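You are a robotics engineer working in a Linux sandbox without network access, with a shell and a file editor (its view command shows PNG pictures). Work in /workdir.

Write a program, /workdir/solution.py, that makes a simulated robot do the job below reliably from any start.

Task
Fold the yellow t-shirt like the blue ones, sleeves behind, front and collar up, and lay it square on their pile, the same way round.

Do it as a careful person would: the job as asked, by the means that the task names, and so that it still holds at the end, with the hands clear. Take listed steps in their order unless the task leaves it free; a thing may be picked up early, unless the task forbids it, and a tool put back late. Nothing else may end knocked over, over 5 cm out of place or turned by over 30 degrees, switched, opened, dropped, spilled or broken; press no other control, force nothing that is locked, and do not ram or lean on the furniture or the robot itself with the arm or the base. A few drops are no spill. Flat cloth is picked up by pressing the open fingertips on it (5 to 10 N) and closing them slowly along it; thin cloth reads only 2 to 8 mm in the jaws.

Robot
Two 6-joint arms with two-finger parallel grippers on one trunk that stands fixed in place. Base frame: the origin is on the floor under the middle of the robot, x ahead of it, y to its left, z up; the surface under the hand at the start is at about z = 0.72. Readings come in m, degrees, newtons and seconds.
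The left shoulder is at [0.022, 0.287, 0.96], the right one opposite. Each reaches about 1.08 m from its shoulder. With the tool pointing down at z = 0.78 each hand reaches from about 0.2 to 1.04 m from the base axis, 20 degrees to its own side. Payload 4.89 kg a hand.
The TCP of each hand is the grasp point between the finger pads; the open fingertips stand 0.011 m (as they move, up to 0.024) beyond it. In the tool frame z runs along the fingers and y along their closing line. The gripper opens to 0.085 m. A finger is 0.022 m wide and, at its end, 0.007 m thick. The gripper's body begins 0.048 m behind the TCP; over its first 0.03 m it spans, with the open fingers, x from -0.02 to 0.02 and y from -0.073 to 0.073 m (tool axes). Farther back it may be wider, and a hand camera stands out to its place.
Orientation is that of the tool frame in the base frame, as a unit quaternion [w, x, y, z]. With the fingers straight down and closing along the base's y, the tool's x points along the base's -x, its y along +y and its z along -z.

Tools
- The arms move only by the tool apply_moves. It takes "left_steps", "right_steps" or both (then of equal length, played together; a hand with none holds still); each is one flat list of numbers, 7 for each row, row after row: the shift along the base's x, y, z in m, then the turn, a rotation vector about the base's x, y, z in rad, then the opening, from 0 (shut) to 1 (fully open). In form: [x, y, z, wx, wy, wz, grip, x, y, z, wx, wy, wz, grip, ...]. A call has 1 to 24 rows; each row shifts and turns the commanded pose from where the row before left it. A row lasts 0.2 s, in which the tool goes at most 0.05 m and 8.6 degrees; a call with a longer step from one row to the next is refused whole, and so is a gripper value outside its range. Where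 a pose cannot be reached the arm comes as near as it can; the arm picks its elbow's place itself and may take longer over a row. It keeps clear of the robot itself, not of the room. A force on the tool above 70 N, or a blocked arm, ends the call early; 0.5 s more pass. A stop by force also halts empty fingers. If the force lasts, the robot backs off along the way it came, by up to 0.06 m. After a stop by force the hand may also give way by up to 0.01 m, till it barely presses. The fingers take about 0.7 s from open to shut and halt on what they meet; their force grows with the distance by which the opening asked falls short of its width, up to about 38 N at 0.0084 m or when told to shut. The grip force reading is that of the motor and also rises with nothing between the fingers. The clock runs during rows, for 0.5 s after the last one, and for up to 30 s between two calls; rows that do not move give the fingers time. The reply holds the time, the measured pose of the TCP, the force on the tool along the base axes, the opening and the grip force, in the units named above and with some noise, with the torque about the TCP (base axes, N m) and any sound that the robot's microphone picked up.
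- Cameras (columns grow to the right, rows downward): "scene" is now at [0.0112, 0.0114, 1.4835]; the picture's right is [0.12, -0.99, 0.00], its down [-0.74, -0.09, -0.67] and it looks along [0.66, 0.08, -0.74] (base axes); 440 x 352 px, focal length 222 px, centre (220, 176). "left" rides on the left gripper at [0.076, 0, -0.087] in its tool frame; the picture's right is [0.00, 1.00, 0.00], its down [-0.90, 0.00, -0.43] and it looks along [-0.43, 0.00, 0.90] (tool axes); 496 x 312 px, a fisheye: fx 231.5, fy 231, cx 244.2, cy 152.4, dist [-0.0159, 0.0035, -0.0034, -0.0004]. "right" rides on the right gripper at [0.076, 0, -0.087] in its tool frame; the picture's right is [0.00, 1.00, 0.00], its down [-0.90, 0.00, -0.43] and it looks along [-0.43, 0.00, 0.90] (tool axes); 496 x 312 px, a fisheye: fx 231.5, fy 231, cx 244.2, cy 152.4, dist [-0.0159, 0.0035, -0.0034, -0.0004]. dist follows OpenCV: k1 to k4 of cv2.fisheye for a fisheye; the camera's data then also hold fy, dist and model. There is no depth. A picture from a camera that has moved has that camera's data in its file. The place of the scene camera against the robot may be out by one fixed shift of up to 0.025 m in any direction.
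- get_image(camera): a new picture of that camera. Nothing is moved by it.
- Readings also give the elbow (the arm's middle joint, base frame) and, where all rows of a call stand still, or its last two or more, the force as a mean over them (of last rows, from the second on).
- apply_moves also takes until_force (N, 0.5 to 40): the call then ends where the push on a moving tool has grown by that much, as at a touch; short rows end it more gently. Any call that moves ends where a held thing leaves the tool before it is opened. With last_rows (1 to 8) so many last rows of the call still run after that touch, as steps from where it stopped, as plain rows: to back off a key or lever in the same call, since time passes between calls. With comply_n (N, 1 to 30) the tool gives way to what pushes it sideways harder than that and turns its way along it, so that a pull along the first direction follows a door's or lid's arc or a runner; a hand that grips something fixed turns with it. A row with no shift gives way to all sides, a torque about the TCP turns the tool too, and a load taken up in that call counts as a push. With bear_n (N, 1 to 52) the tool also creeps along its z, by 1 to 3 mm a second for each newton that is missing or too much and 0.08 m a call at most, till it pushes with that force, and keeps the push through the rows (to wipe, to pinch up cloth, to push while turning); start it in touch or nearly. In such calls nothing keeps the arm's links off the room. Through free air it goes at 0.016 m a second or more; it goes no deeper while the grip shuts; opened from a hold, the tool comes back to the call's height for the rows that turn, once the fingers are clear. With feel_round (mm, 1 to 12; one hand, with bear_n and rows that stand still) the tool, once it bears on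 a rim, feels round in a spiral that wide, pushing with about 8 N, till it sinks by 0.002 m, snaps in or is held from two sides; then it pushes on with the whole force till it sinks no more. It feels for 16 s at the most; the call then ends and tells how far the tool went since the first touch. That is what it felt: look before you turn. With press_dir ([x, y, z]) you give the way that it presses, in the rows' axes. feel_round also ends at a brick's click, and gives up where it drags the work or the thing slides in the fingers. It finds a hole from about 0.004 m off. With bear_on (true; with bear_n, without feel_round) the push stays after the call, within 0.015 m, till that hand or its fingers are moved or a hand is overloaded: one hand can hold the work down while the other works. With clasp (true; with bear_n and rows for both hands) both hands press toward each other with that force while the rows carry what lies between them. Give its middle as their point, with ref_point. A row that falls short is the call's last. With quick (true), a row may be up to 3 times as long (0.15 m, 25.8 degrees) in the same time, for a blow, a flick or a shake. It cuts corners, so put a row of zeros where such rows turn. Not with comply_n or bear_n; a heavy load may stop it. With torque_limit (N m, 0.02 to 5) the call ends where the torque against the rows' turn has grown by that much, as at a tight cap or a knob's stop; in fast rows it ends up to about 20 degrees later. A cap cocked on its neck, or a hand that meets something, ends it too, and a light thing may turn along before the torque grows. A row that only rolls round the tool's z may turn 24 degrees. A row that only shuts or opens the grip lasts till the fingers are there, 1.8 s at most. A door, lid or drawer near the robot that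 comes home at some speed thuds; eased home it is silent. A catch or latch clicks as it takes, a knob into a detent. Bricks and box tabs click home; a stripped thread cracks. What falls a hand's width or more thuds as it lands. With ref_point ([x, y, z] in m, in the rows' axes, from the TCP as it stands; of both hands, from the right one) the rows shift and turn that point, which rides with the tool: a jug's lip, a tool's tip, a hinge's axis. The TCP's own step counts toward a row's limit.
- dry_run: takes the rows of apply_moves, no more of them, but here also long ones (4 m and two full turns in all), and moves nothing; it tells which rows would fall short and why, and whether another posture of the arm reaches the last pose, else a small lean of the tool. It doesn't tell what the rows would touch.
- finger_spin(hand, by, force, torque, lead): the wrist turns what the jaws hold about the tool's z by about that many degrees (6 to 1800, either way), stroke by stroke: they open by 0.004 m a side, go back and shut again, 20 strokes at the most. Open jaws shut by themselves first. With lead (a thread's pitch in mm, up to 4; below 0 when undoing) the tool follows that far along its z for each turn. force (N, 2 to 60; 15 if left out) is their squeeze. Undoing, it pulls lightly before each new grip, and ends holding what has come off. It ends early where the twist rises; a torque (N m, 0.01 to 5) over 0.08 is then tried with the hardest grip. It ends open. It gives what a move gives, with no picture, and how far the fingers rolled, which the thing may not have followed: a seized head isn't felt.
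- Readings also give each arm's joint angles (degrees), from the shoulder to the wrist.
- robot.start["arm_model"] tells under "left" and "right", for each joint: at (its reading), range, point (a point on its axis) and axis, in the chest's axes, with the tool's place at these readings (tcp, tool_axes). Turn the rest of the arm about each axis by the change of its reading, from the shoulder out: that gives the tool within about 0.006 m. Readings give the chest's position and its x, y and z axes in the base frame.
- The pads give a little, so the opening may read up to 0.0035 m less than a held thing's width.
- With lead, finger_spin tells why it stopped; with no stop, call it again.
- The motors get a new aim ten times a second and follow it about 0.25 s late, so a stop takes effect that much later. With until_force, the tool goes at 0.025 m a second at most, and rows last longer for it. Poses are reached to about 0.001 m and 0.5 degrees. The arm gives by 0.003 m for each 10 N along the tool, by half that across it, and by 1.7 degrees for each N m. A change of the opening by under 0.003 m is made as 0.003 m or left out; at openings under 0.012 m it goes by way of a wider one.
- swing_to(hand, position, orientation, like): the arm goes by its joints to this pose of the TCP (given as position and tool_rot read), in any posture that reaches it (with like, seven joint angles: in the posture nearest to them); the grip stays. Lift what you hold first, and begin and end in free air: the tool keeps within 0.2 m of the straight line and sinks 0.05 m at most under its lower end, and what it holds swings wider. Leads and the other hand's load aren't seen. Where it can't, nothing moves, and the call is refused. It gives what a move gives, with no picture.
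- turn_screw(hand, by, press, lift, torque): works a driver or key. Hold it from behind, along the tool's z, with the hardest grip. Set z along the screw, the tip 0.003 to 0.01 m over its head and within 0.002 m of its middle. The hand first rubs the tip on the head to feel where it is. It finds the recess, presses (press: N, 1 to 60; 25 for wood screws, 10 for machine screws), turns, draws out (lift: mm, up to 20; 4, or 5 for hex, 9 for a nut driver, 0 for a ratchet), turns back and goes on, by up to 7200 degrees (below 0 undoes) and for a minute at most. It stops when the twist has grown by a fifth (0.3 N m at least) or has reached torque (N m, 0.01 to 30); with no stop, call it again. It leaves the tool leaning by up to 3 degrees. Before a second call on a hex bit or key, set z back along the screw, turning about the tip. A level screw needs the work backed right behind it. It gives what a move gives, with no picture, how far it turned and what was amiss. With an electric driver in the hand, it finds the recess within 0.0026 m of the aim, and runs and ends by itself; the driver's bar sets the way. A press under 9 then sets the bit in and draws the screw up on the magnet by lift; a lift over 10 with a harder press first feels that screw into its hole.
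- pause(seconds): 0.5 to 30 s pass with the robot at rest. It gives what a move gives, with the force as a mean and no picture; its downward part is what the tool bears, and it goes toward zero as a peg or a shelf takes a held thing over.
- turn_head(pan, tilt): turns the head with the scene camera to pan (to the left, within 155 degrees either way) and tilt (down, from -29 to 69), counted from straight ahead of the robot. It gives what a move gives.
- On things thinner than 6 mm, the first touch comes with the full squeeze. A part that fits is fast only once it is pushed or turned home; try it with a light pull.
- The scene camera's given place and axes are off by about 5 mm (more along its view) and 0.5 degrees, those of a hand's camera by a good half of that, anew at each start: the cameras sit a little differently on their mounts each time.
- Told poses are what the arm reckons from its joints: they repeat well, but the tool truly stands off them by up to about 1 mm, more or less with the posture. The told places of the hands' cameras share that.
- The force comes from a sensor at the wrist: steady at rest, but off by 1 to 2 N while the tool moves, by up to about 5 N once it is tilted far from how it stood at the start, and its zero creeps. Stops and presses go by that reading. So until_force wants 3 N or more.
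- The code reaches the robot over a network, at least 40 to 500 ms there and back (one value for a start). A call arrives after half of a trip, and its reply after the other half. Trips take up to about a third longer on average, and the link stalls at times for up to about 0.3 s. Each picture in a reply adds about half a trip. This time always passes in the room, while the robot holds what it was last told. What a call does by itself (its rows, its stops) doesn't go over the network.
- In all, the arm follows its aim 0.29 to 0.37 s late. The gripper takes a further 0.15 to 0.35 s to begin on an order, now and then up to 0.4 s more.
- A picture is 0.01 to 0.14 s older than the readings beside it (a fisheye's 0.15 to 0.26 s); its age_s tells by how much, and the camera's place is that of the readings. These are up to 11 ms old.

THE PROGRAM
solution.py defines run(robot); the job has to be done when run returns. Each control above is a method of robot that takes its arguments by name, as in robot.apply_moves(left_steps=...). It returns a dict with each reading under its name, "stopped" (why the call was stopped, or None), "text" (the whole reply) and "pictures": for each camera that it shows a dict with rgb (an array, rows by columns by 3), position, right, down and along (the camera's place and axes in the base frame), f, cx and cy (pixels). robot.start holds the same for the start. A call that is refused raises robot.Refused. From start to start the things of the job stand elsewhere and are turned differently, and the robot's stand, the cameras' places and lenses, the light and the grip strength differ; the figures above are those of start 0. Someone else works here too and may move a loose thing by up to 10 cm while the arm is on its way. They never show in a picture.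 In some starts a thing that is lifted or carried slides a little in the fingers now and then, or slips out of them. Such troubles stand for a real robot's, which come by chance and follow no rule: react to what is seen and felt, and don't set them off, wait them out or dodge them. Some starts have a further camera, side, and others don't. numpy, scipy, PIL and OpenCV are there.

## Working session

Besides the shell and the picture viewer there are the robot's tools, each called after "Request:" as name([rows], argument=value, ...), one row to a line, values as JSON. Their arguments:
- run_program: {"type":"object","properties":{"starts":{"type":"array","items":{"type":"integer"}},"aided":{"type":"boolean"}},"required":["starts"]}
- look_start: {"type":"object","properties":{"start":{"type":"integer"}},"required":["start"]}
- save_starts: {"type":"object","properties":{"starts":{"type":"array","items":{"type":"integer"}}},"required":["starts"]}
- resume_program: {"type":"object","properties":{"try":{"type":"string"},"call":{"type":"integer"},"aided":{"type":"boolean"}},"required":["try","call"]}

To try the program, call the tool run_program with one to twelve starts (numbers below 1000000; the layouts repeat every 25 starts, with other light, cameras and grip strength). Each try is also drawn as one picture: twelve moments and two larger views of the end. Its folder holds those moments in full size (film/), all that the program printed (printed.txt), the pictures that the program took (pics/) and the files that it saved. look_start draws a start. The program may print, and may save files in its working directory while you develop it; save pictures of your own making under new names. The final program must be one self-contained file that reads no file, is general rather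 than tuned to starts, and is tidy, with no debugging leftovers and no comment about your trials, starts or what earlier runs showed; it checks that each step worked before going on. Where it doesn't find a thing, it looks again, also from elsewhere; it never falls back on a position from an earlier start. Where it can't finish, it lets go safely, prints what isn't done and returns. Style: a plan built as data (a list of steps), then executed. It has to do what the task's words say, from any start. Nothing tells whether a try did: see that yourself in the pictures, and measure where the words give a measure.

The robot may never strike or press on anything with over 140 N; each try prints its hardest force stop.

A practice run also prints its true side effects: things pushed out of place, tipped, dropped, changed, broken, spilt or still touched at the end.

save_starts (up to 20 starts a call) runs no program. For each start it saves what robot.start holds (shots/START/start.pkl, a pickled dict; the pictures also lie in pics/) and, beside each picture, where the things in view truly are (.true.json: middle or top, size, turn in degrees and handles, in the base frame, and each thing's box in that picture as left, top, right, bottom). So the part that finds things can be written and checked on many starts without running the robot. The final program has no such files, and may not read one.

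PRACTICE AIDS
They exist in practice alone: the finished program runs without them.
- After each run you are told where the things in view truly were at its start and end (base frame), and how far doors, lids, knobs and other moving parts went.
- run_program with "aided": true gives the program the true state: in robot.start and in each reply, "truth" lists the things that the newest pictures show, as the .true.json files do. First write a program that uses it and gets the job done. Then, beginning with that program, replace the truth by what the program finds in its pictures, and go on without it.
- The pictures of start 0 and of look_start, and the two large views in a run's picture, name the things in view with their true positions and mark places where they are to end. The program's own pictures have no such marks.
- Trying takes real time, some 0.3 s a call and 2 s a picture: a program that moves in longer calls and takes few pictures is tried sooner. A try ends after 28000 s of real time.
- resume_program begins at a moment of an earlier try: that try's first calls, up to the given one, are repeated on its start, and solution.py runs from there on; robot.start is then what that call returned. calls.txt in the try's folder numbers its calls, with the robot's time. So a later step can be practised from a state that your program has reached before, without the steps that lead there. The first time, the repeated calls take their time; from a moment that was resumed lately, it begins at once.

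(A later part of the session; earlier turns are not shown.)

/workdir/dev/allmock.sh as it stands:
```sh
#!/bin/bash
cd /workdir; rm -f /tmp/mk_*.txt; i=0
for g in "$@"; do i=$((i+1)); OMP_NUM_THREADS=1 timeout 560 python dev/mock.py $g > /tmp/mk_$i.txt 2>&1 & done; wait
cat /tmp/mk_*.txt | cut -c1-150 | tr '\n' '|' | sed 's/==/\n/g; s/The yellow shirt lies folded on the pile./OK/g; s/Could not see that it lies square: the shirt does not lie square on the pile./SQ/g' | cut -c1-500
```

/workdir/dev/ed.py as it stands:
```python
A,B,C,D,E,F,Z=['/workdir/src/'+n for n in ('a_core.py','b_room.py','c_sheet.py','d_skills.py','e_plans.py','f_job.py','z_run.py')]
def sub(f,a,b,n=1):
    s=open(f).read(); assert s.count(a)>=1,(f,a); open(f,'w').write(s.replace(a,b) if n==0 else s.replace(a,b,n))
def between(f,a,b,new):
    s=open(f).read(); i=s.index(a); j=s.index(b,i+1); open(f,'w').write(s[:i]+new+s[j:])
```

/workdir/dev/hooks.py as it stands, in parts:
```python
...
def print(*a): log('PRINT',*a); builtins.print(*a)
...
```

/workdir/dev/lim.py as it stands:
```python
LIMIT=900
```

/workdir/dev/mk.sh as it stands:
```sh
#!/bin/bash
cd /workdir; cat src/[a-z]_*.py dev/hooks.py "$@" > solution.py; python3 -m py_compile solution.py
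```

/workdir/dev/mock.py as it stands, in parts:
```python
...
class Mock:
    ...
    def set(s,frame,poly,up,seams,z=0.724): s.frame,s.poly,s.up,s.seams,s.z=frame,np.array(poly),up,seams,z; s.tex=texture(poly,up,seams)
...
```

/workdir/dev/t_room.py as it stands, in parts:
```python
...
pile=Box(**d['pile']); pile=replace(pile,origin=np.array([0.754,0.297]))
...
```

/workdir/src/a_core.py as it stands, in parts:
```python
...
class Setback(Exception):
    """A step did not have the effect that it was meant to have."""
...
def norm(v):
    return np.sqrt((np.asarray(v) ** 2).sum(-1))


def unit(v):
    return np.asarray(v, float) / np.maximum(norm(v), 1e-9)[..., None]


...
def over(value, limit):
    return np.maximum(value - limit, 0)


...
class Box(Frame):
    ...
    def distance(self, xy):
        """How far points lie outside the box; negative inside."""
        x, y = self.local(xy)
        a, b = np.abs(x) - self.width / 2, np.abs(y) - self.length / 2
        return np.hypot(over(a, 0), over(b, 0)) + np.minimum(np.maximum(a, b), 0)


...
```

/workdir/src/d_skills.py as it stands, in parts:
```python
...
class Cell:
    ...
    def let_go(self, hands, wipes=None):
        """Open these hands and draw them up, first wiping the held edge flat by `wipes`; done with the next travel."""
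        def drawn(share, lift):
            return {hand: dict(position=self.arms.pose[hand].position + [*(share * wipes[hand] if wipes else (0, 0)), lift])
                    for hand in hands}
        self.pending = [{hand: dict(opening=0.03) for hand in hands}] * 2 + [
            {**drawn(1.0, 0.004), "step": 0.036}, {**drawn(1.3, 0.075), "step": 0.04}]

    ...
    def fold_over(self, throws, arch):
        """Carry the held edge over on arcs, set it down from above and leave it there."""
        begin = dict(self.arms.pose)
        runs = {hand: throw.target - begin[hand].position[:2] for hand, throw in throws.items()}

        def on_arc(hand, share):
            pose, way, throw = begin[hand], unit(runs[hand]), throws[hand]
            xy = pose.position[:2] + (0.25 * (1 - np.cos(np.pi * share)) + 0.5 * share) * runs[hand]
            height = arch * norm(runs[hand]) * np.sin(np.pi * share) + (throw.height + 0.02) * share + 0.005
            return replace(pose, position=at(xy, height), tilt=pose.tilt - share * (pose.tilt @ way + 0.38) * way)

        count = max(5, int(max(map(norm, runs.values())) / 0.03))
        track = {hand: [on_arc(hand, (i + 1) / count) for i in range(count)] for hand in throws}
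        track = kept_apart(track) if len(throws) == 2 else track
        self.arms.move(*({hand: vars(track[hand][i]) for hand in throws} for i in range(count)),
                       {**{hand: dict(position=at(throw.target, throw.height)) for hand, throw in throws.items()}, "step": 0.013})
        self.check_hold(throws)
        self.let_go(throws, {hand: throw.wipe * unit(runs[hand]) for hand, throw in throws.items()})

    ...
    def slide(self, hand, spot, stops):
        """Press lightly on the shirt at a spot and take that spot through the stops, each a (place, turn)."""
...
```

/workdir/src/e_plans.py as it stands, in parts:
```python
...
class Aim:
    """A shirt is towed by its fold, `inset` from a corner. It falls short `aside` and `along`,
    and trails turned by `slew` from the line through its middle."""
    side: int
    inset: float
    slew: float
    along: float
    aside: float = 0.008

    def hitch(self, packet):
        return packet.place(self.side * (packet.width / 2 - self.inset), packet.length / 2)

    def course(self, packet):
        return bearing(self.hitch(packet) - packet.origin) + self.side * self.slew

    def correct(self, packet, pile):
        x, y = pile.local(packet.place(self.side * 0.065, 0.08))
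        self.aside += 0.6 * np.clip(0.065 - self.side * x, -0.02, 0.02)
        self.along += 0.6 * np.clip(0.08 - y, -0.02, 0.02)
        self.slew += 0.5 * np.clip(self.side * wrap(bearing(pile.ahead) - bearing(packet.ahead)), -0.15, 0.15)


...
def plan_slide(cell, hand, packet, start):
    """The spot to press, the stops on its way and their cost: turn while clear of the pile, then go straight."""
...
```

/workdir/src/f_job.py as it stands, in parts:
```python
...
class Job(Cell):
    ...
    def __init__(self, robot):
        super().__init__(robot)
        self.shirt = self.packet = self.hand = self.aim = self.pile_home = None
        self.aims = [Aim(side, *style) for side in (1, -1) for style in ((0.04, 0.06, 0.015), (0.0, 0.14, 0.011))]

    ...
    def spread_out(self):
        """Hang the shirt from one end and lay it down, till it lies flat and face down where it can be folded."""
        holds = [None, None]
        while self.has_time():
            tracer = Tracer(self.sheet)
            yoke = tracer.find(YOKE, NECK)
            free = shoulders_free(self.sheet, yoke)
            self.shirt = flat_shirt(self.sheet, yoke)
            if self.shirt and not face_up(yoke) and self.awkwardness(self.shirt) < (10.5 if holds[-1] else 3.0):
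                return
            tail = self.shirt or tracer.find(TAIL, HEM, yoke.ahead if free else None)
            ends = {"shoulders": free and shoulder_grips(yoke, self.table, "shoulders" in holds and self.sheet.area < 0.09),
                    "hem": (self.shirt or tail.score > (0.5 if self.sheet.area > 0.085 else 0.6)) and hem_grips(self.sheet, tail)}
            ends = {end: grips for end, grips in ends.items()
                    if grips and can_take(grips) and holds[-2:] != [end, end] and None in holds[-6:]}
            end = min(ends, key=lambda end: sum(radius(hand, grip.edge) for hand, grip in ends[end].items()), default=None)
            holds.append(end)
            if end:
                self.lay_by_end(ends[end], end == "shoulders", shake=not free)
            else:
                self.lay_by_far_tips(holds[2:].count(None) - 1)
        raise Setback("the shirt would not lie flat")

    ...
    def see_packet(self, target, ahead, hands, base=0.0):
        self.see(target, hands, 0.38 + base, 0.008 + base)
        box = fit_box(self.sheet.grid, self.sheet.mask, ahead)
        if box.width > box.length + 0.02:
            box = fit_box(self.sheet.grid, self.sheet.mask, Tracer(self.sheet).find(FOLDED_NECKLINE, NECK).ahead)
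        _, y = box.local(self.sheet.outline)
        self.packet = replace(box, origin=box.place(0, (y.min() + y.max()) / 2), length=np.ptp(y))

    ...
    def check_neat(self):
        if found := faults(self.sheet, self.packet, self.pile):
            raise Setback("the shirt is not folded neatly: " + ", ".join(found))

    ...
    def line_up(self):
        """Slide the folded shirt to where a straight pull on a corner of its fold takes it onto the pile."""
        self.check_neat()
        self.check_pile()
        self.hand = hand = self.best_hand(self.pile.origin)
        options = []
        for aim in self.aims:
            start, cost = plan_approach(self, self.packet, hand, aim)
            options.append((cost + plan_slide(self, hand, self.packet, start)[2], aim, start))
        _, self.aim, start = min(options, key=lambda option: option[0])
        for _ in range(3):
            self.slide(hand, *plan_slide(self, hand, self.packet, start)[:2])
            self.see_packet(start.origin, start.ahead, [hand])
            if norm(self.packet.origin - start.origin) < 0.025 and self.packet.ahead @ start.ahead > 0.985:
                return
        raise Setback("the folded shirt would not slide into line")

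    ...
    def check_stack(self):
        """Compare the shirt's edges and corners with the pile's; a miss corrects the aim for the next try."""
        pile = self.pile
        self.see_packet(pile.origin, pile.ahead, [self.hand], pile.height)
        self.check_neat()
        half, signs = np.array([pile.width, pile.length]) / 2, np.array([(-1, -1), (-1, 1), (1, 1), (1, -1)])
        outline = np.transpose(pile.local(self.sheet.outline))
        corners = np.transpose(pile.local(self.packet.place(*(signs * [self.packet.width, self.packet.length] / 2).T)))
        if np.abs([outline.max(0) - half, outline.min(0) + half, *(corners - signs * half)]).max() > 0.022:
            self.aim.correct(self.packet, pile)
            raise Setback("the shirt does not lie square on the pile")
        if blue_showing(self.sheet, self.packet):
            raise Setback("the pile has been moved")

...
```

View /workdir/pics/a.png

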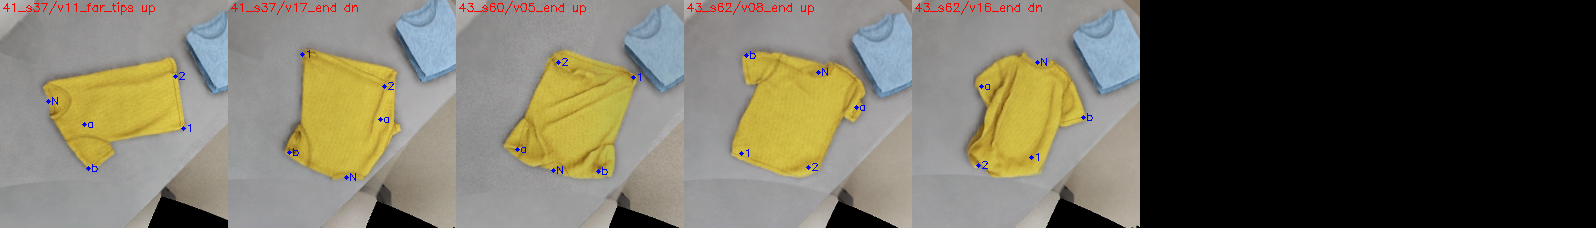

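```bash
cd /workdir && awk '/SAVE 5 /{c=1} /SAVE 9 /{c=0} c' runs/043_start57/log.txt | grep -v pic | cut -c1-250; grep -E "fold_over" runs/043_start85/log.txt | cut -c1-250 | tail -3; sed -n '/^class Pose/,/^class Arms/p' src/a_core.py
```

```text
SAVE 5 lay_by_end call 50 {'top_z': 0.749, 'own_corners': [[0.4, 0.268, 0.723], [0.534, 0.554, 0.722], [0.812, 0.505, 0.722], [0.665, 0.122, 0.724]], 'lies_open': 0.91, 'neck': [0.837, 0.263, 0.722]}
  area 0.136 hidden 0
< find M([0.846 0.254],-25,s0.66 col0.65 bac0.27 fro0.05 fro0.07 fro0.03 fro0.03 sho0.84 sho0.64 arm0.83 arm0.80)
< shoulders_free True
< flat_shirt F([0.847 0.255],-23.4)
> [50 118s] fold_side 1 True 
> [50 118s] pinch {left:Grip(edge=[0.564 0.546] inward=[-0.398 -0.918] bite=0.020 rake=0.070 top=0.015 outside=0.012 turn=0.000 force=4.500)} 
  51 122.0 fold/pinch/squeeze/travel/travel l[0.564 0.544 0.76 ] F[-0.2 -0.3  0.1] o32.4 r[ 0.539 -0.42   1.084] F[0.  0.1 0.2] o85.2 
  52 123.7 fold_side/fold/pinch/squeeze l[0.564 0.545 0.745] F[-0.2  0.   1.1] o32.4 stopped in row 2 (left hand): the force on the tool changed by as much as was asked; the c
  53 125.4 fold_side/fold/pinch/squeeze l[0.557 0.531 0.746] F[0.9 2.1 9.3] o2.4 
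> [53 125s] fold_over {left:Throw(target=[0.516 0.435] height=0.012 wipe=0.015)} 0.220 
  54 127.6 fold_side/fold/fold_over l[0.511 0.425 0.752] F[-1.1  0.2  1.5] o2.4 
  55 131.4 fold_side/see/look/travel/travel l[0.667 0.439 1.102] F[-0.8 -0.3  0.1] o85.2 r[0.636 0.16  1.13 ] F[-0.3 -0.6 -0.2] o85.2 
SAVE 6 fold_side call 57 {'top_z': 0.758, 'own_corners': [[0.399, 0.269, 0.722], [0.48, 0.465, 0.737], [0.78, 0.517, 0.723], [0.664, 0.123, 0.724]], 'lies_open': 0.82, 'neck': [0.836, 0.272, 0.726]}
  area 0.120 hidden 0
> [57 131s] pinch {left:Grip(edge=[0.806 0.488] inward=[-0.398 -0.918] bite=0.026 rake=0.070 top=0.015 outside=0.012 turn=0.000 force=4.500)} 
  58 134.9 fold/pinch/squeeze/travel/travel l[0.804 0.483 0.759] F[-0.1 -0.4  0.1] o38.1 r[ 0.541 -0.42   1.085] F[0.1 0.4 0.1] o85.2 
  59 136.6 fold_side/fold/pinch/squeeze l[0.803 0.483 0.745] F[-0.2 -0.2  0.4] o38.1 stopped in row 2 (left hand): the force on the tool changed by as much as was asked; the c
  60 139.2 fold_side/fold/pinch/squeeze l[0.797 0.465 0.746] F[-0.4 -0.9  6. ] o3.6 
> [60 139s] fold_over {left:Throw(target=[0.723 0.294] height=0.012 wipe=0.035)} 0.220 
  61 141.6 fold_side/fold/fold_over l[0.719 0.286 0.751] F[-1.2  0.4  0. ] o3.3 
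  62 145.4 see_in_place/see/look/travel/travel l[0.667 0.44  1.104] F[ 0.  -0.1  0.4] o85.2 r[0.635 0.16  1.131] F[-0.1  0.1  0.2] o85.2 
SAVE 7 fold_side call 64 {'top_z': 0.758, 'own_corners': [[0.399, 0.269, 0.722], [0.479, 0.461, 0.744], [0.677, 0.265, 0.742], [0.664, 0.123, 0.724]], 'lies_open': 0.67, 'neck': [0.836, 0.27, 0.722]}
  area 0.097 hidden 0
< find M([0.841 0.26 ],-18,s0.35 col0.72 bac0.47 fro-0.00 sho0.27 sho0.90)
> [64 145s] fold_side -1 False 
> [64 145s] pinch {right:Grip(edge=[0.638 0.119] inward=[0.399 0.917] bite=0.026 rake=0.070 top=0.015 outside=0.012 turn=0.000 force=4.500) left:Grip(edge=[0.465 0.249] inward=[0.399 0.917] bite=0.020 rake=0.070 top=0.015 outside=0.012 turn=0.000 for
  65 148.5 fold/pinch/squeeze/travel/travel l[0.467 0.251 0.76 ] F[-0.4  0.2 -0.1] o32.1 r[0.641 0.124 0.76 ] F[-0.6  0.  -0.2] o38.4 
  66 150.3 fold_side/fold/pinch/squeeze r[0.641 0.124 0.744] F[-0.1 -0.1  0.7] o38.4 stopped in row 2 (right hand): the force on the tool changed by as much as was asked; the 
  67 152.0 fold_side/fold/pinch/squeeze l[0.467 0.251 0.745] F[-0.6  0.3  0.7] o32.1 stopped in row 2 (left hand): the force on the tool changed by as much as was asked; the c
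  68 154.4 fold_side/fold/pinch/squeeze l[0.472 0.265 0.746] F[-2.3 -2.5  9.9] o2.7 r[0.648 0.141 0.745] F[-0.4 -2.3  7.4] o3.9 
> [68 154s] fold_over {right:Throw(target=[0.716 0.297] height=0.019 wipe=0.035) left:Throw(target=[0.505 0.34 ] height=0.012 wipe=0.015)} 0.220 
  69 157.0 fold_side/fold/fold_over l[0.509 0.349 0.751] F[ 0.4 -0.4  0.4] o2.4 r[0.709 0.295 0.759] F[ 0.4 -0.1  0.2] o3.9 
  70 160.2 see_in_place/see/look/travel/travel l[0.661 0.443 1.104] F[-0.7 -0.4  0.3] o85.2 r[0.63  0.162 1.131] F[-0.7  0.2 -0.2] o85.2 
SAVE 8 fold_side call 72 {'top_z': 0.758, 'own_corners': [[0.465, 0.325, 0.742], [0.479, 0.46, 0.744], [0.684, 0.287, 0.736], [0.759, 0.33, 0.75]], 'lies_open': 0.49, 'neck': [0.836, 0.27, 0.722]}
  area 0.070 hidden 0
< find M([0.842 0.265],-18,s0.33 col0.78 bac0.37 fro0.02 sho0.14 sho0.93)
> [72 160s] fold_hem 
> [72 160s] pinch {left:Grip(edge=[0.457 0.471] inward=[ 0.943 -0.332] bite=0.035 rake=0.070 top=0.025 outside=0.012 turn=0.000 force=4.500) right:Grip(edge=[0.414 0.346] inward=[ 0.943 -0.332] bite=0.035 rake=0.070 top=0.025 outside=0.012 turn=0.000
  73 163.6 fold_hem/pinch/squeeze/travel/travel l[0.467 0.472 0.771] F[ 0.3 -0.2 -0.2] o47.1 r[0.423 0.337 0.771] F[-0.2 -0.2 -0.2] o47.1 
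  74 165.7 fold_hem/pinch/squeeze l[0.466 0.473 0.746] F[0.4 0.6 0.9] o47.1 stopped in row 2 (left hand): the force on the tool changed by as much as was asked; the c
  75 167.8 fold_hem/pinch/squeeze r[0.423 0.337 0.745] F[-0.4  0.1  1.9] o47.1 stopped in row 2 (right hand): the force on the tool changed by as much as was asked; the 
  76 169.6 fold_hem/pinch/squeeze l[0.489 0.466 0.748] F[-2.6  0.6 10.5] o5.1 r[0.444 0.333 0.748] F[-2.3  0.1  7.6] o4.8 
> [76 170s] fold_over {left:Throw(target=[0.827 0.331] height=0.025 wipe=0.035) right:Throw(target=[0.785 0.21 ] height=0.025 wipe=0.035)} 0.340 
  77 173.4 fold_hem/fold_over l[0.837 0.332 0.764] F[-0.5 -1.2  1.6] o4.8 r[0.79  0.195 0.761] F[-0.9  0.3  0.5] o4.8 
  78 176.9 see_packet/see/look/travel/travel l[0.771 0.389 1.004] F[-0.7 -0.7  0. ] o85.2 r[0.738 0.152 1.031] F[-0.1 -0.1  0. ] o85.2 
  75 196.9 fold_side/fold/fold_over l[0.754 0.338 0.758] F[-0.7  2.   0.1] o3.6 
> [82 214s] fold_over {left:Throw(target=[0.863 0.383] height=0.025 wipe=0.035) right:Throw(target=[0.816 0.259] height=0.025 wipe=0.035)} 0.340 
  83 218.0 fold_hem/fold_over l[0.87  0.384 0.765] F[-0.5  0.8  0.6] o3.6 r[0.814 0.242 0.759] F[-1.1 -0.3  0.3] o3.2 
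class Pose:
    """`position` is where the fingertips meet when shut. At yaw 0 the hand's camera looks ahead;
    `tilt` is the level vector that the fingers lean towards."""
    position: np.ndarray
    yaw: float
    tilt: np.ndarray
    opening: float

    def rotation(self):
        lean = Rotation.from_rotvec([self.tilt[1], -self.tilt[0], 0])
        return lean * Rotation.from_rotvec([0, 0, self.yaw]) * POINTING_DOWN

    def towards(self, other, share):
        return Pose(*(a + share * (b - a) for a, b in zip(vars(self).values(), vars(other).values())))


def finger_axis(tilt):
    angle = norm(tilt)[..., None]
    return np.concatenate([np.sin(angle) * unit(tilt), -np.cos(angle)], -1)


def tips_short(opening):
    """How far open fingertips stay behind the place where they meet; the fingers swing on an arc."""
    return 0.057 * (0.997 - np.sqrt(1 - (opening / 0.114 - 0.087) ** 2))


def radius(hand, xy):
    return norm(xy[..., :2] - BASE[hand][:2])


def outward(hand, xy):
    return unit(xy[..., :2] - BASE[hand][:2])


def arm_plane(hand, wrist):
    """The level axes along and across the plane in which the arm bends."""
    swing = SIDE[hand] * np.arcsin(np.minimum(WRIST_SIDE / radius(hand, wrist), 1.0))
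    along = heading(bearing(outward(hand, wrist)) + swing)
    return at(along, -TABLE_Z), at(left_of(along), -TABLE_Z)


def strain(hand, position, tilt):
    """By how much the arm is too short or too long for these poses."""
    axis = finger_axis(tilt)
    wrist = position - HAND_LENGTH * axis
    along, across = arm_plane(hand, wrist)
    end = wrist - WRIST_OUT * unit(np.cross(axis, across)) - BASE[hand]
    length = np.hypot(dot(end, along), end[..., 2])
    return over(length, LONGEST) + over(SHORTEST, length)


@lru_cache(None)
def lean_table(centimetres):
    radii = np.arange(0.16, 1.25, 0.01)
    points = at(BASE["left"][:2] + np.outer(radii, [1, 0]), centimetres / 100)
    fits = strain("left", points[:, None], np.outer(LEANS, [1, 0])) == 0
    return radii, np.where(fits.any(-1), LEANS[fits.argmax(-1)], 2.0)


def lean_needed(hand, xy, height=0.0):
    """The least lean of the fingers, away from the arm's base, that reaches these points; 2 if none does."""
    return np.interp(radius(hand, xy), *lean_table(round(height * 100)))


def effort(hand, xy, height=0.0):
    """How awkward it is for the hand to work at these points."""
    lean = np.abs(lean_needed(hand, xy, height))
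    return lean + 20 * over(lean, 0.55 + height) + 20 * over(0.39, radius(hand, xy)) + 25 * over(0.39, radius(OTHER[hand], xy))


def pair_effort(spots, height=0.0):
    """How awkward it is for both hands to work at once; the farther out, the less their line may be askew."""
    line, middle = spots["left"] - spots["right"], (spots["left"] + spots["right"]) / 2
    skew = np.abs(wrap(bearing(line) - bearing(outward("right", middle) - outward("left", middle))))
    reach = np.maximum(radius("left", middle), radius("right", middle)) + 0.15 * height
    limit = np.interp(reach, [0.72, 0.86, 1.0], [1.6, 1.0, 0.55]) + 3 * np.minimum(norm(line) - 0.135, 0.13)
    return sum(effort(hand, spots[hand], height) for hand in HANDS) + 0.1 * skew + 5 * over(skew, limit)


def mid_yaw(hand, xy):
    return bearing(outward(hand, xy)) + SIDE[hand] * 0.2


def easy_yaw(hand, xy, closing, turn=0.0):
    """The yaw that closes the fingers along a direction, with the camera away from the other arm
    and room in the wrist for a coming turn."""
    liked = mid_yaw(hand, xy) + SIDE[hand] * min(0.7, over(ROLL_RANGE - np.pi / 2, abs(turn) / 2)) - turn / 2
    return liked + wrap(bearing(closing) + np.pi / 2 - liked, np.pi)


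def within_reach(hand, pose):
    """The nearest pose that the arm can take: leaning more, or rolled less."""
    tilts = pose.tilt + LEANS[:, None] * outward(hand, pose.position)
    middle = mid_yaw(hand, pose.position)
    return replace(pose, tilt=tilts[strain(hand, pose.position, tilts).argmin()],
                   yaw=np.clip(pose.yaw, middle - ROLL_RANGE, middle + ROLL_RANGE))


def arm_links(hand, position, axis):
    """The arm up to the gripper as (end, end, radius) capsules, with the elbow up."""
    base, up = BASE[hand], np.array([0.0, 0.0, 1.0])
    wrist = position - HAND_LENGTH * axis
    along, across = arm_plane(hand, wrist)
    inward = -SIDE[hand] * across
    corner = wrist - WRIST_OUT * unit(np.cross(axis, across))
    forearm_end = corner - WRIST_SIDE * inward
    x, z = dot(forearm_end - base, along)[..., None], forearm_end[..., 2:] - base[2]
    span = np.hypot(x, z)
    rise = np.arctan2(z, x) + np.arccos(np.minimum(1, (UPPER_ARM ** 2 + span ** 2 - FOREARM ** 2) / (2 * UPPER_ARM * span)))
    elbow = base + UPPER_ARM * (np.cos(rise) * along + np.sin(rise) * up)
    return [(base - 0.17 * up, base, 0.08), (base, base + 0.15 * inward, 0.08),
            (base + 0.138 * inward, elbow + 0.138 * inward, 0.065), (elbow + 0.14 * inward, elbow, 0.08),
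            (elbow, forearm_end, 0.055), (forearm_end, corner, 0.06), (corner, wrist, 0.06),
            (wrist - 0.02 * axis, position - 0.115 * axis, 0.055)]


def arm_outline(reading, hand):
    """The whole arm, with its gripper and camera, as capsules."""
    w, x, y, z = reading[hand + "_tool_rot"]
    ex, ey, ez = Rotation.from_quat([x, y, z, w]).as_matrix().T
    tcp, gap = np.array(reading[hand + "_position"]), reading[hand + "_opening"] / 2 + 0.005
    return arm_links(hand, tcp + SHUT_TIPS * ez, ez) + [
        (tcp - 0.07 * ez - 0.045 * ey, tcp - 0.07 * ez + 0.045 * ey, 0.04),
        (tcp - 0.1 * ez, tcp - 0.095 * ez + 0.076 * ex, 0.03),
        *((tcp - 0.05 * ez + side * ey, tcp + 0.012 * ez + side * ey, 0.018) for side in (-gap, gap))]


def arm_gap(positions, tilts):
    """The air between the two arms; both arguments map the hands to arrays of poses."""
    beads, sizes = [], []
    for hand in HANDS:
        position, axis = positions[hand], finger_axis(tilts[hand])
        parts = arm_links(hand, position, axis)[2:] + [(position - 0.115 * axis, position - 0.075 * axis, 0.075)]
        counts = (7, 3, 7, 3, 3, 3, 2)
        beads.append(np.stack([a + share * (b - a) for (a, b, _), count in zip(parts, counts)
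                               for share in np.linspace(0, 1, count)], -2).astype(np.float32))
        sizes = np.repeat([part[2] for part in parts], counts)
    return (norm(beads[0][..., None, :] - beads[1][..., None, :, :]) - sizes[:, None] - sizes).min((-1, -2))


def gap_along(track):
    """The air between the arms for each pair of poses in these lists."""
    return arm_gap(*({hand: np.array([getattr(pose, field) for pose in track[hand]]) for hand in HANDS}
                     for field in ("position", "tilt")))


def splay_way(hand, spots):
    """The way to lean the fingers that takes the wrist away from the other arm."""
    across = left_of(unit(sum(outward(either, spots[hand] + (spots[OTHER[hand]] - spots[hand]) / 2) for either in HANDS)))
    return unit(unit(spots[OTHER[hand]] - spots[hand]) - SIDE[hand] * across)


def splay_needed(spots, height):
    """How far the hands must lean away from each other to work at these spots; 1 if they cannot."""
    splay = np.ones(spots["left"].shape[:-1])
    for trial in SPLAYS:
        undecided = splay == 1
        xy = {hand: spots[hand][undecided] for hand in HANDS}
        tilts = {}
        for hand in HANDS:
            tilt, out = trial * splay_way(hand, xy), outward(hand, xy[hand])
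            lean = np.minimum(lean_needed(hand, xy[hand], height), 1.0)
            tilts[hand] = tilt + (over(lean, dot(tilt, out)) * (lean > 0))[..., None] * out
        splay[undecided] = np.where(arm_gap({hand: at(xy[hand], height) for hand in HANDS}, tilts) > ARM_GAP, trial, 1)
    return splay


def splayed(hand, pose, splay, spots):
    return within_reach(hand, replace(pose, tilt=pose.tilt + splay * splay_way(hand, spots)))


def kept_apart(track):
    """These poses of both hands, leaning away from each other as much as the arms need."""
    spots = [{hand: pose.position[:2] for hand, pose in zip(track, poses)} for poses in zip(*track.values())]
    leaned = {(hand, splay): [splayed(hand, pose, splay, pair) for pose, pair in zip(track[hand], spots)]
              for hand in HANDS for splay in SPLAYS}
    return max(({hand: leaned[hand, splays[hand]] for hand in HANDS} for splays in SPLAY_PAIRS),
               key=lambda option: min(gap_along(option).min(), ARM_GAP))


# ---------------------------------------------------------------- motion

FREE_STEP = 0.085


class Arms:
```

```bash
cd /workdir && python3 - <<'EOF'
exec(open('dev/ed.py').read())
sub(E,"""    along: float
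    aside: float = 0.008
""","""    along: float = 0.014
    aside: float = 0.006
""")
sub(E,"self.slew += 0.5 * np.clip(","self.slew += 0.7 * np.clip(")
sub(F,"((0.04, 0.06, 0.015), (0.0, 0.14, 0.011))","((0.04, 0.005), (0.0, 0.14))")
sub(F,"""        for _ in range(3):
            self.slide(hand, *plan_slide(self, hand, self.packet, start)[:2])
            self.see_packet(start.origin, start.ahead, [hand])
            if norm(self.packet.origin - start.origin) < 0.025 and self.packet.ahead @ start.ahead > 0.985:
""","""        for slack in (0.025, 0.035, 0.055):
            self.slide(hand, *plan_slide(self, hand, self.packet, start)[:2])
            self.see_packet(start.origin, start.ahead, [hand])
            if norm(self.packet.origin - start.origin) < slack and self.packet.ahead @ start.ahead > np.cos(7 * slack):
""")
sub(F,"""        self.check_neat()
        half, signs""","""        half, signs""")
sub(F,"""            raise Setback("the shirt does not lie square on the pile")
""","""            raise Setback("the shirt does not lie square on the pile")
        self.check_neat()
""")
sub(F,"""            ends = {"shoulders": free""","""            doubt = np.interp(self.sheet.area, (0.08, 0.09, 0.115), (0.6, 0.5, 0.4))
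            ends = {"shoulders": free""")
sub(F,"tail.score > (0.5 if self.sheet.area > 0.085 else 0.6))","tail.score > doubt)")
sub(D,"""        self.let_go(throws, {hand: throw.wipe * unit(runs[hand]) for hand, throw in throws.items()})""",
"""        self.let_go(throws, {hand: min(throw.wipe, over(self.pile.distance(throw.target), 0.03)) * unit(runs[hand])
                             for hand, throw in throws.items()})""")
EOF
diff -r bak/src_043 src; sed -n '1,100p' src/a_core.py; sed -n '/^class Arms/,$p' src/a_core.py; sed -n '/def see(self/,/def plan_pinches/p' src/d_skills.py
```

```text
diff -r bak/src_043/d_skills.py src/d_skills.py
272c272,273
<         self.let_go(throws, {hand: throw.wipe * unit(runs[hand]) for hand, throw in throws.items()})
---
>         self.let_go(throws, {hand: min(throw.wipe, over(self.pile.distance(throw.target), 0.03)) * unit(runs[hand])
>                              for hand, throw in throws.items()})
diff -r bak/src_043/e_plans.py src/e_plans.py
156,157c156,157
<     along: float
<     aside: float = 0.008
---
>     along: float = 0.014
>     aside: float = 0.006
169c169
<         self.slew += 0.5 * np.clip(self.side * wrap(bearing(pile.ahead) - bearing(packet.ahead)), -0.15, 0.15)
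---
>         self.slew += 0.7 * np.clip(self.side * wrap(bearing(pile.ahead) - bearing(packet.ahead)), -0.15, 0.15)
diff -r bak/src_043/f_job.py src/f_job.py
13c13
<         self.aims = [Aim(side, *style) for side in (1, -1) for style in ((0.04, 0.06, 0.015), (0.0, 0.14, 0.011))]
---
>         self.aims = [Aim(side, *style) for side in (1, -1) for style in ((0.04, 0.005), (0.0, 0.14))]
91a92
>             doubt = np.interp(self.sheet.area, (0.08, 0.09, 0.115), (0.6, 0.5, 0.4))
93c94
<                     "hem": (self.shirt or tail.score > (0.5 if self.sheet.area > 0.085 else 0.6)) and hem_grips(self.sheet, tail)}
---
>                     "hem": (self.shirt or tail.score > doubt) and hem_grips(self.sheet, tail)}
293c294
<         for _ in range(3):
---
>         for slack in (0.025, 0.035, 0.055):
296c297
<             if norm(self.packet.origin - start.origin) < 0.025 and self.packet.ahead @ start.ahead > 0.985:
---
>             if norm(self.packet.origin - start.origin) < slack and self.packet.ahead @ start.ahead > np.cos(7 * slack):
332d332
<         self.check_neat()
338a339
>         self.check_neat()
"""Fold the yellow t-shirt like the blue ones and lay it square on their pile.

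The shirt is drawn out of its heap, laid flat face down, folded (sides, then hem), turned over,
lined up beside the pile and drawn onto it by a corner. Lengths are in metres, angles in radians.
"""
from contextlib import suppress
from dataclasses import dataclass, replace
from functools import lru_cache
from typing import Callable

import cv2
import numpy as np
from scipy import ndimage
from scipy.spatial.transform import Rotation

HANDS = ("left", "right")
SIDE = {"left": 1.0, "right": -1.0}
OTHER = {"left": "right", "right": "left"}
TABLE_Z = 0.72
FULL_OPEN = 0.085


class Setback(Exception):
    """A step did not have the effect that it was meant to have."""


# ---------------------------------------------------------------- plane geometry

def norm(v):
    return np.sqrt((np.asarray(v) ** 2).sum(-1))


def unit(v):
    return np.asarray(v, float) / np.maximum(norm(v), 1e-9)[..., None]


def dot(a, b):
    return (a * b).sum(-1)


def heading(angle):
    return np.stack([np.cos(angle), np.sin(angle)], -1)


def bearing(v):
    return np.arctan2(v[..., 1], v[..., 0])


def left_of(v):
    return np.stack([-v[..., 1], v[..., 0]], -1)


def wrap(angle, period=2 * np.pi):
    return (angle + period / 2) % period - period / 2


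def over(value, limit):
    return np.maximum(value - limit, 0)


def at(xy, height):
    """Points so high over the table."""
    xy = np.asarray(xy, float)
    return np.concatenate([xy, np.broadcast_to(TABLE_Z + np.asarray(height)[..., None], xy[..., :1].shape)], -1)


@dataclass
class Frame:
    """Places on a shirt: x runs to the left of `ahead`, which points to the collar, and y runs against it."""
    origin: np.ndarray
    ahead: np.ndarray

    def place(self, x, y):
        return self.origin + np.asarray(x)[..., None] * left_of(self.ahead) - np.asarray(y)[..., None] * self.ahead

    def local(self, xy):
        return dot(xy - self.origin, left_of(self.ahead)), dot(self.origin - xy, self.ahead)


@dataclass
class Box(Frame):
    """A folded shirt, with the origin in its middle."""
    width: float
    length: float
    height: float = 0.0

    def distance(self, xy):
        """How far points lie outside the box; negative inside."""
        x, y = self.local(xy)
        a, b = np.abs(x) - self.width / 2, np.abs(y) - self.length / 2
        return np.hypot(over(a, 0), over(b, 0)) + np.minimum(np.maximum(a, b), 0)


# ---------------------------------------------------------------- kinematics

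SHUT_TIPS = 0.0248
UPPER_ARM, FOREARM, WRIST_SIDE, WRIST_OUT, HAND_LENGTH = 0.425, 0.392, 0.134, 0.0997, 0.2422 + SHUT_TIPS
BASE = {hand: np.array([0.06, 0.42 * SIDE[hand], 0.96]) for hand in HANDS}
LONGEST, SHORTEST = UPPER_ARM + FOREARM - 0.022, 0.20
ROLL_RANGE = 2.8
class Arms:
    """Moves the two hands through waypoints and keeps the newest readings.

    A waypoint maps hands to the Pose fields that change; "step" in it sets the length of its rows."""

    def __init__(self, robot):
        self.robot, self.reading = robot, robot.start
        self.pose = {}
        for hand in HANDS:
            width = self.reading[hand + "_opening"]
            self.pose[hand] = self.measured(hand, 0.0 if width < 0.015 else min(width, FULL_OPEN))

    def rotation(self, hand):
        w, x, y, z = self.reading[hand + "_tool_rot"]
        return Rotation.from_quat([x, y, z, w])

    def position(self, hand):
        return self.reading[hand + "_position"] + self.rotation(hand).apply([0, 0, SHUT_TIPS])

    def measured(self, hand, opening):
        axis = self.rotation(hand).apply([0, 0, 1])
        pose = Pose(self.position(hand), 0.0, unit(axis[:2]) * np.arccos(np.clip(-axis[2], -1, 1)), opening)
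        yaw, middle = -(pose.rotation().inv() * self.rotation(hand)).as_rotvec()[2], mid_yaw(hand, pose.position)
        return replace(pose, yaw=middle + wrap(yaw - middle))

    def holds(self, hand):
        return self.pose[hand].opening == 0 and self.reading[hand + "_opening"] > 0.0008

    def track(self, waypoints, step):
        """The poses of both hands, row by row, and the last ones as they were asked for."""
        track, now = {hand: [] for hand in HANDS}, self.pose
        for point in waypoints:
            goal = {hand: replace(now[hand], **point.get(hand, {})) for hand in HANDS}
            count = 1
            for hand in HANDS:
                a, b = within_reach(hand, now[hand]), within_reach(hand, goal[hand])
                turn = np.hypot(b.yaw - a.yaw, norm(b.tilt - a.tilt)) / (0.28 if step > 0.05 else 0.13)
                count = max(count, int(np.ceil(max(norm(b.position - a.position) / point.get("step", step), turn))))
            for hand in HANDS:
                track[hand] += [within_reach(hand, now[hand].towards(goal[hand], (i + 1) / count)) for i in range(count)]
            now = goal
        return track, now

    def move(self, *waypoints, step=0.045, **options):
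        track, goal = self.track(waypoints, step)
        hands = [hand for hand in HANDS if any(hand in point for point in waypoints)]
        try:
            stopped = self.play({hand: track[hand] for hand in hands}, step > 0.05, options)
        except self.robot.Refused as refusal:
            stopped, options = str(refusal), {}
        lost = []
        for hand in hands:
            if norm(self.position(hand) - goal[hand].position) < 0.012:
                self.pose[hand] = replace(goal[hand], position=self.position(hand)) if stopped else goal[hand]
            else:
                self.pose[hand] = self.measured(hand, goal[hand].opening if "until_force" in options else
                                                min(self.reading[hand + "_opening"], FULL_OPEN))
                lost.append(hand)
        if lost and not (stopped and "until_force" in options):
            raise Setback(f"the {lost[0]} hand did not get where it was sent")
        return stopped

    def play(self, track, quick, options):
        longest, widest = (0.14, 0.42) if quick else (0.049, 0.147)
        last = {hand: (np.array(self.reading[hand + "_position"]), self.rotation(hand)) for hand in track}
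        rows = {hand: [] for hand in track}
        for poses in zip(*track.values()):
            steps = {}
            for hand, pose in zip(track, poses):
                tcp, rotation = pose.position - SHUT_TIPS * finger_axis(pose.tilt), pose.rotation()
                steps[hand] = (tcp - last[hand][0], (rotation * last[hand][1].inv()).as_rotvec(), pose.opening)
                last[hand] = (tcp, rotation)
            parts = max(int(max(norm(s) / longest, norm(t) / widest)) + 1 for s, t, _ in steps.values())
            for hand, (shift, turn, opening) in steps.items():
                rows[hand] += [[*shift / parts, *turn / parts, np.clip(opening / FULL_OPEN, 0, 1)]] * parts
        if quick:
            options = dict(options, quick=True)
        for first in range(0, len(next(iter(rows.values()))), 24):
            steps = {hand + "_steps": [float(v) for row in rows[hand][first:first + 24] for v in row] for hand in rows}
            self.reading = self.robot.apply_moves(**steps, **options)
            if self.reading["stopped"]:
                break
        return self.reading["stopped"]

    def swing(self, now, goals):
        """Waypoints to these poses on arcs round the arms' bases."""
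        def between(hand, share):
            a, b = now[hand].position, goals[hand].position
            angle = (1 - share) * bearing(outward(hand, a)) + share * bearing(outward(hand, b))
            pose = now[hand].towards(goals[hand], share)
            pose.position[:2] = BASE[hand][:2] + ((1 - share) * radius(hand, a) + share * radius(hand, b)) * heading(angle)
            return vars(pose)
        count = 1 + int(max(norm(outward(hand, now[hand].position) - outward(hand, pose.position))
                            for hand, pose in goals.items()) / 0.6)
        return [{hand: between(hand, (i + 1) / count) for hand in goals} for i in range(count)]

    def travel(self, goals, before=(), after=()):
        """Take the hands through the air to these poses, by a route on which the arms do not meet."""
        now = self.track(before, FREE_STEP)[1]
        aside = {hand: resting_pose(hand, goals.get(hand, now[hand]).position) for hand in HANDS}
        routes = [[goals], *([{hand: goals[hand]} for hand in order if hand in goals] for order in (HANDS, HANDS[::-1])),
                  *([{hand: aside[hand]}, {**now, **goals}] for hand in goals), [aside, {**now, **goals}]]
        tried = []
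        for route in routes:
            waypoints, poses = list(before), now
            for stage in route:
                waypoints += self.swing(poses, stage)
                poses = {**poses, **stage}
            gaps = gap_along(self.track(waypoints, FREE_STEP)[0])
            tried.append((gaps.min(), waypoints))
            if gaps.min() >= min(0.015, gaps[0], gaps[-1]) - 0.002:
                break
        self.move(*max(tried, key=lambda trial: trial[0])[1], *after, step=FREE_STEP)

    def part(self):
        """Take the open hands up and aside in turn, so that an arm which is shut in by the other gets free."""
        for hand in (*HANDS, HANDS[0]):
            if self.pose[hand].opening > 0:
                with suppress(Setback):
                    goal = resting_pose(hand, self.pose[OTHER[hand]].position)
                    self.move(*self.swing(self.pose, {hand: goal}), step=FREE_STEP)


def resting_pose(hand, work):
    """A pose high up on the hand's own side of the place of work."""
    way = SIDE[hand] * np.clip(SIDE[hand] * bearing(outward(hand, work)) + max(0.7, 0.42 / radius(hand, work)), 0.0, 1.9)
    return Pose(at(BASE[hand][:2] + 0.48 * heading(way), 0.34), way, UPRIGHT, FULL_OPEN)


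# ---------------------------------------------------------------- cameras

OWN_FINGERS = np.array([(25, 312), (60, 228), (108, 226), (130, 188), (165, 179), (176, 212), (160, 275),
                        (328, 275), (311, 212), (322, 179), (358, 188), (380, 226), (428, 228), (465, 312)])


def project(picture, points):
    """Pixel columns and rows of points given in the base frame."""
    d = points - np.asarray(picture["position"])
    x, y, z = (d @ np.asarray(picture[axis]) for axis in ("right", "down", "along"))
    if picture.get("model") == "fisheye":
        off = np.hypot(x, y) + 1e-9
        angle = np.arctan2(off, z)
        scale = angle * np.polyval([*picture["dist"][::-1], 1.0], np.minimum(angle, 1.4) ** 2) / off
    else:
        scale = 1 / np.maximum(z, 1e-3)
    return picture["cx"] + picture["f"] * x * scale, picture["cy"] + picture.get("fy", picture["f"]) * y * scale


def rays(picture, u, v):
    """Unit directions in the base frame through these pixels."""
    x, y = (u - picture["cx"]) / picture["f"], (v - picture["cy"]) / picture.get("fy", picture["f"])
    z = np.ones_like(x)
    if picture.get("model") == "fisheye":
        off = np.hypot(x, y) + 1e-9
        z = off / np.tan(off / np.polyval([*picture["dist"][::-1], 1.0], off ** 2))
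    return unit(np.stack([x, y, z], -1) @ np.array([picture["right"], picture["down"], picture["along"]]))


def unobstructed(picture, camera, reading):
    """The pixels that show the room rather than the robot or the lens's rim."""
    height, width = picture["rgb"].shape[:2]
    u, v = np.meshgrid(np.arange(1.5, width, 4), np.arange(1.5, height, 4))
    sight = rays(picture, u, v)
    parts = [part for hand in HANDS for part in arm_outline(reading, hand)[:5 if hand == camera else None]]
    parts += [(np.array([x, -0.55, 0.78]), np.array([x, 0.55, 0.78]), 0.05) for x in (0.02, 0.1, 0.17)]
    clear = np.ones(u.shape, bool)
    for a, b, size in parts:
        beads = a - picture["position"] + np.linspace(0, 1, 2 + int(2 * norm(b - a) / size))[:, None] * (b - a)
        clear &= (sight @ beads.T < np.sqrt(np.maximum(norm(beads) ** 2 - size ** 2, 1e-4))).all(-1)
    if camera in HANDS:
        clear &= np.hypot(u - picture["cx"], v - picture["cy"]) < 242
    clear = cv2.resize(clear.astype(np.uint8), (width, height), interpolation=cv2.INTER_NEAREST)
    if camera in HANDS:
        cv2.fillPoly(clear, [OWN_FINGERS], 0)
    return cv2.erode(clear, np.ones((5, 5), np.uint8), borderValue=0)


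@dataclass
class Grid:
    """A square map of the table's plane; its rows run against `ahead`, its columns to the right of it."""
    centre: np.ndarray
    half: float
    cell: float
    ahead: tuple = (1.0, 0.0)

    def __post_init__(self):
        self.size = int(round(2 * self.half / self.cell))
        self.axes = np.stack([-left_of(np.asarray(self.ahead)), -np.asarray(self.ahead)])
        self.xy = self.place(np.stack(np.meshgrid(np.arange(self.size), np.arange(self.size)), -1))

    def place(self, pixels):
        return self.centre[:2] + (pixels - (self.size - 1) / 2) * self.cell @ self.axes

    def pixel(self, xy):
        return (xy - self.centre[:2]) @ self.axes.T / self.cell + (self.size - 1) / 2

    def sample(self, image, xy):
        pixels = self.pixel(np.asarray(xy))
        return ndimage.map_coordinates(image, [pixels[..., 1].ravel(), pixels[..., 0].ravel()], output=float,
                                       order=1, mode="nearest").reshape(pixels.shape[:-1])


class View:
    """A picture, and which part of it the robot leaves free."""

    def __init__(self, picture, camera, reading):
        self.picture, self.camera = picture, camera
        self.clear = unobstructed(picture, camera, reading)

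    def flattened(self, grid, height):
        """The picture as seen from straight above, for things at this height: colours and validity."""
        u, v = (a.astype(np.float32) for a in project(self.picture, at(grid.xy, height)))
        return (cv2.remap(self.picture["rgb"], u, v, cv2.INTER_CUBIC).astype(np.float32),
                cv2.remap(self.clear, u, v, cv2.INTER_NEAREST) > 0)

    def sharpness(self, xy):
        """Pixels per metre of table, along the worse direction."""
        eye = np.asarray(self.picture["position"])
        height = eye[2] - TABLE_Z
        return self.picture["f"] * height / (norm(xy - eye[:2]) ** 2 + height ** 2)


def yellowness(rgb):
    r, g, b = np.moveaxis(rgb.astype(np.float32), -1, 0)
    return 2 * (np.minimum(r, g) - b) / (r + g + 20) * (g > 0.66 * r) * (g < 1.2 * r)


def blueness(rgb):
    r, _, b = np.moveaxis(rgb.astype(np.float32), -1, 0)
    return 2 * (b - r) / (r + b + 20)


def largest_blob(mask):
    count, labels, stats, _ = cv2.connectedComponentsWithStats(mask.astype(np.uint8))
    return labels == 1 + stats[1:, cv2.CC_STAT_AREA].argmax() if count > 1 else np.zeros(mask.shape, bool)


def opened(mask, cells):
    disc = cv2.getStructuringElement(cv2.MORPH_ELLIPSE, (cells, cells))
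    return cv2.morphologyEx(mask.astype(np.uint8), cv2.MORPH_OPEN, disc) > 0


def blurred(image, cells):
    return cv2.GaussianBlur(image.astype(np.float32), (0, 0), cells)


def dark_lines(rgb, inside):
    """Seams and creases on a map, as complex numbers: their strength, and twice the bearing of their normal."""
    shade = np.log(over(rgb[..., :2].sum(-1), 0) + 10)
    shade = blurred(shade * inside, 1.3) / (blurred(inside, 1.3) + 1e-4)
    uu, vv, uv = (cv2.Sobel(shade, cv2.CV_32F, du, dv) / 4 for du, dv in ((2, 0), (0, 2), (1, 1)))
    return (vv - uu + 2j * uv) * (uu + vv > 0) * ndimage.binary_erosion(inside)


    def see(self, target, hands=HANDS, height=0.48, level=0.004):
        """Map the shirt, which is expected at the target, looking again at what is hidden of it."""
        views = self.look(target, hands, height)
        self.sheet = Sheet(views, target, self.table, level)
        for _ in range(2):
            if len(self.sheet.hidden) < 8 or not all(map(self.is_free, HANDS)):
                break
            spot = self.sheet.hidden[norm(self.sheet.hidden - self.sheet.centre).argmax()]
            views += self.look(spot, [self.best_hand(spot)], height)
            self.sheet = Sheet(views, self.sheet.centre, self.table, level)
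        return self.sheet

    def room(self, xy):
        return room_at(xy, self.table, self.pile)

    @staticmethod
    def best_hand(*spots):
        return min(HANDS, key=lambda hand: sum(effort(hand, xy) + 0.5 * abs(radius(hand, xy) - 0.62) for xy in spots))

    # ---- pinching and letting go

    def unhindered(self, grip):
        """The grip, moved inward till its fingers can catch neither on the table's edge nor on the pile's."""
        edges = grip.edge + np.arange(0, 0.08, 0.002)[:, None] * grip.inward
        outer, inner = edges - grip.outside * grip.inward, edges + grip.bite * grip.inward
        beside = np.minimum(self.pile.distance(outer), self.pile.distance(inner)) - 0.03
        margins = np.minimum(self.table.margin(outer), np.maximum(beside, -self.pile.distance(inner)))
        return replace(grip, edge=edges[np.minimum(margins, 0.006).argmax()])

    def plan_pinches(self, grips, least_splay):
```

```bash
cd /workdir && dev/mk.sh dev/lim.py && timeout 500 dev/allmock.sh "12 3" "10 11" "7 21" "9 16" 2>&1 | tail -30 | cut -c1-220; cat src/*.py > /tmp/clean.py; python3 -m pyflakes /tmp/clean.py 2>&1 | head; python3 - <<'EOF'
import re,ast,collections
s=open('/tmp/clean.py').read(); t=ast.parse(s)
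names=set()
for n in ast.walk(t):
    if isinstance(n,(ast.FunctionDef,ast.ClassDef)): names.add(n.name)
    if isinstance(n,ast.Name) and isinstance(n.ctx,ast.Store): names.add(n.id)
    if isinstance(n,ast.Attribute) and isinstance(n.ctx,ast.Store): names.add(n.attr)
    if isinstance(n,ast.alias): names.add((n.asname or n.name).split('.')[0])
    if isinstance(n,ast.arg): names.add(n.arg)
print([n for n in names if len(re.findall(r'\b'+n+r'\b',s))<2])
print(max(map(len,s.split('\n'))), len(s.split('\n')))
EOF
```

```text
 start 12|SQ|OK|t 300 calls 138|cpu 17|
 start 3|SQ|OK|t 259 calls 120|cpu 16|
 start 10|SQ|OK|t 262 calls 123|cpu 15|
 start 11|SQ|OK|t 272 calls 127|cpu 16|
 start 7|SQ|OK|t 252 calls 117|cpu 15|
 start 21|SQ|OK|t 247 calls 112|cpu 14|
 start 9|SQ|  NEAR 233.19999999999735 right [ 0.148 -0.729  0.797]|  NEAR 233.39999999999733 right [ 0.163 -0.71   0.797]|  NEAR 233.59999999999732 right [ 0.179 -0.693  0.797]|  NEAR 233.7999999999973 right [ 0.197 -0.6
 start 16|  NEAR 214.79999999999774 right [ 0.062 -0.748  0.79 ]|  NEAR 214.99999999999773 right [ 0.06  -0.745  0.826]|  NEAR 215.19999999999771 right [ 0.058 -0.743  0.861]|SQ|  NEAR 226.0999999999973 right [ 0.16  -0.
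python3.13: No module named pyflakes
['__post_init__']
136 1928
```

```bash
cd /workdir && cp -r src bak/src_044 && cat src/*.py > solution.py && python3 -c "import solution; print([s.name for s in solution.PLAN])" && grep -nE "open\(|pickle|truth|LIMIT" solution.py; md5sum solution.py
```

```text
['find the shirt and the pile', 'make room if need be', 'spread the shirt out', 'fold the first sleeve behind', 'fold the second sleeve behind', 'fold the hem up', 'turn the shirt front up', 'line it up beside the pile', 'draw it onto the pile', 'see that it lies square', 'leave the pile in its place']
14600d6ec8a7f9028d7b26bffa4cf921  solution.py
```

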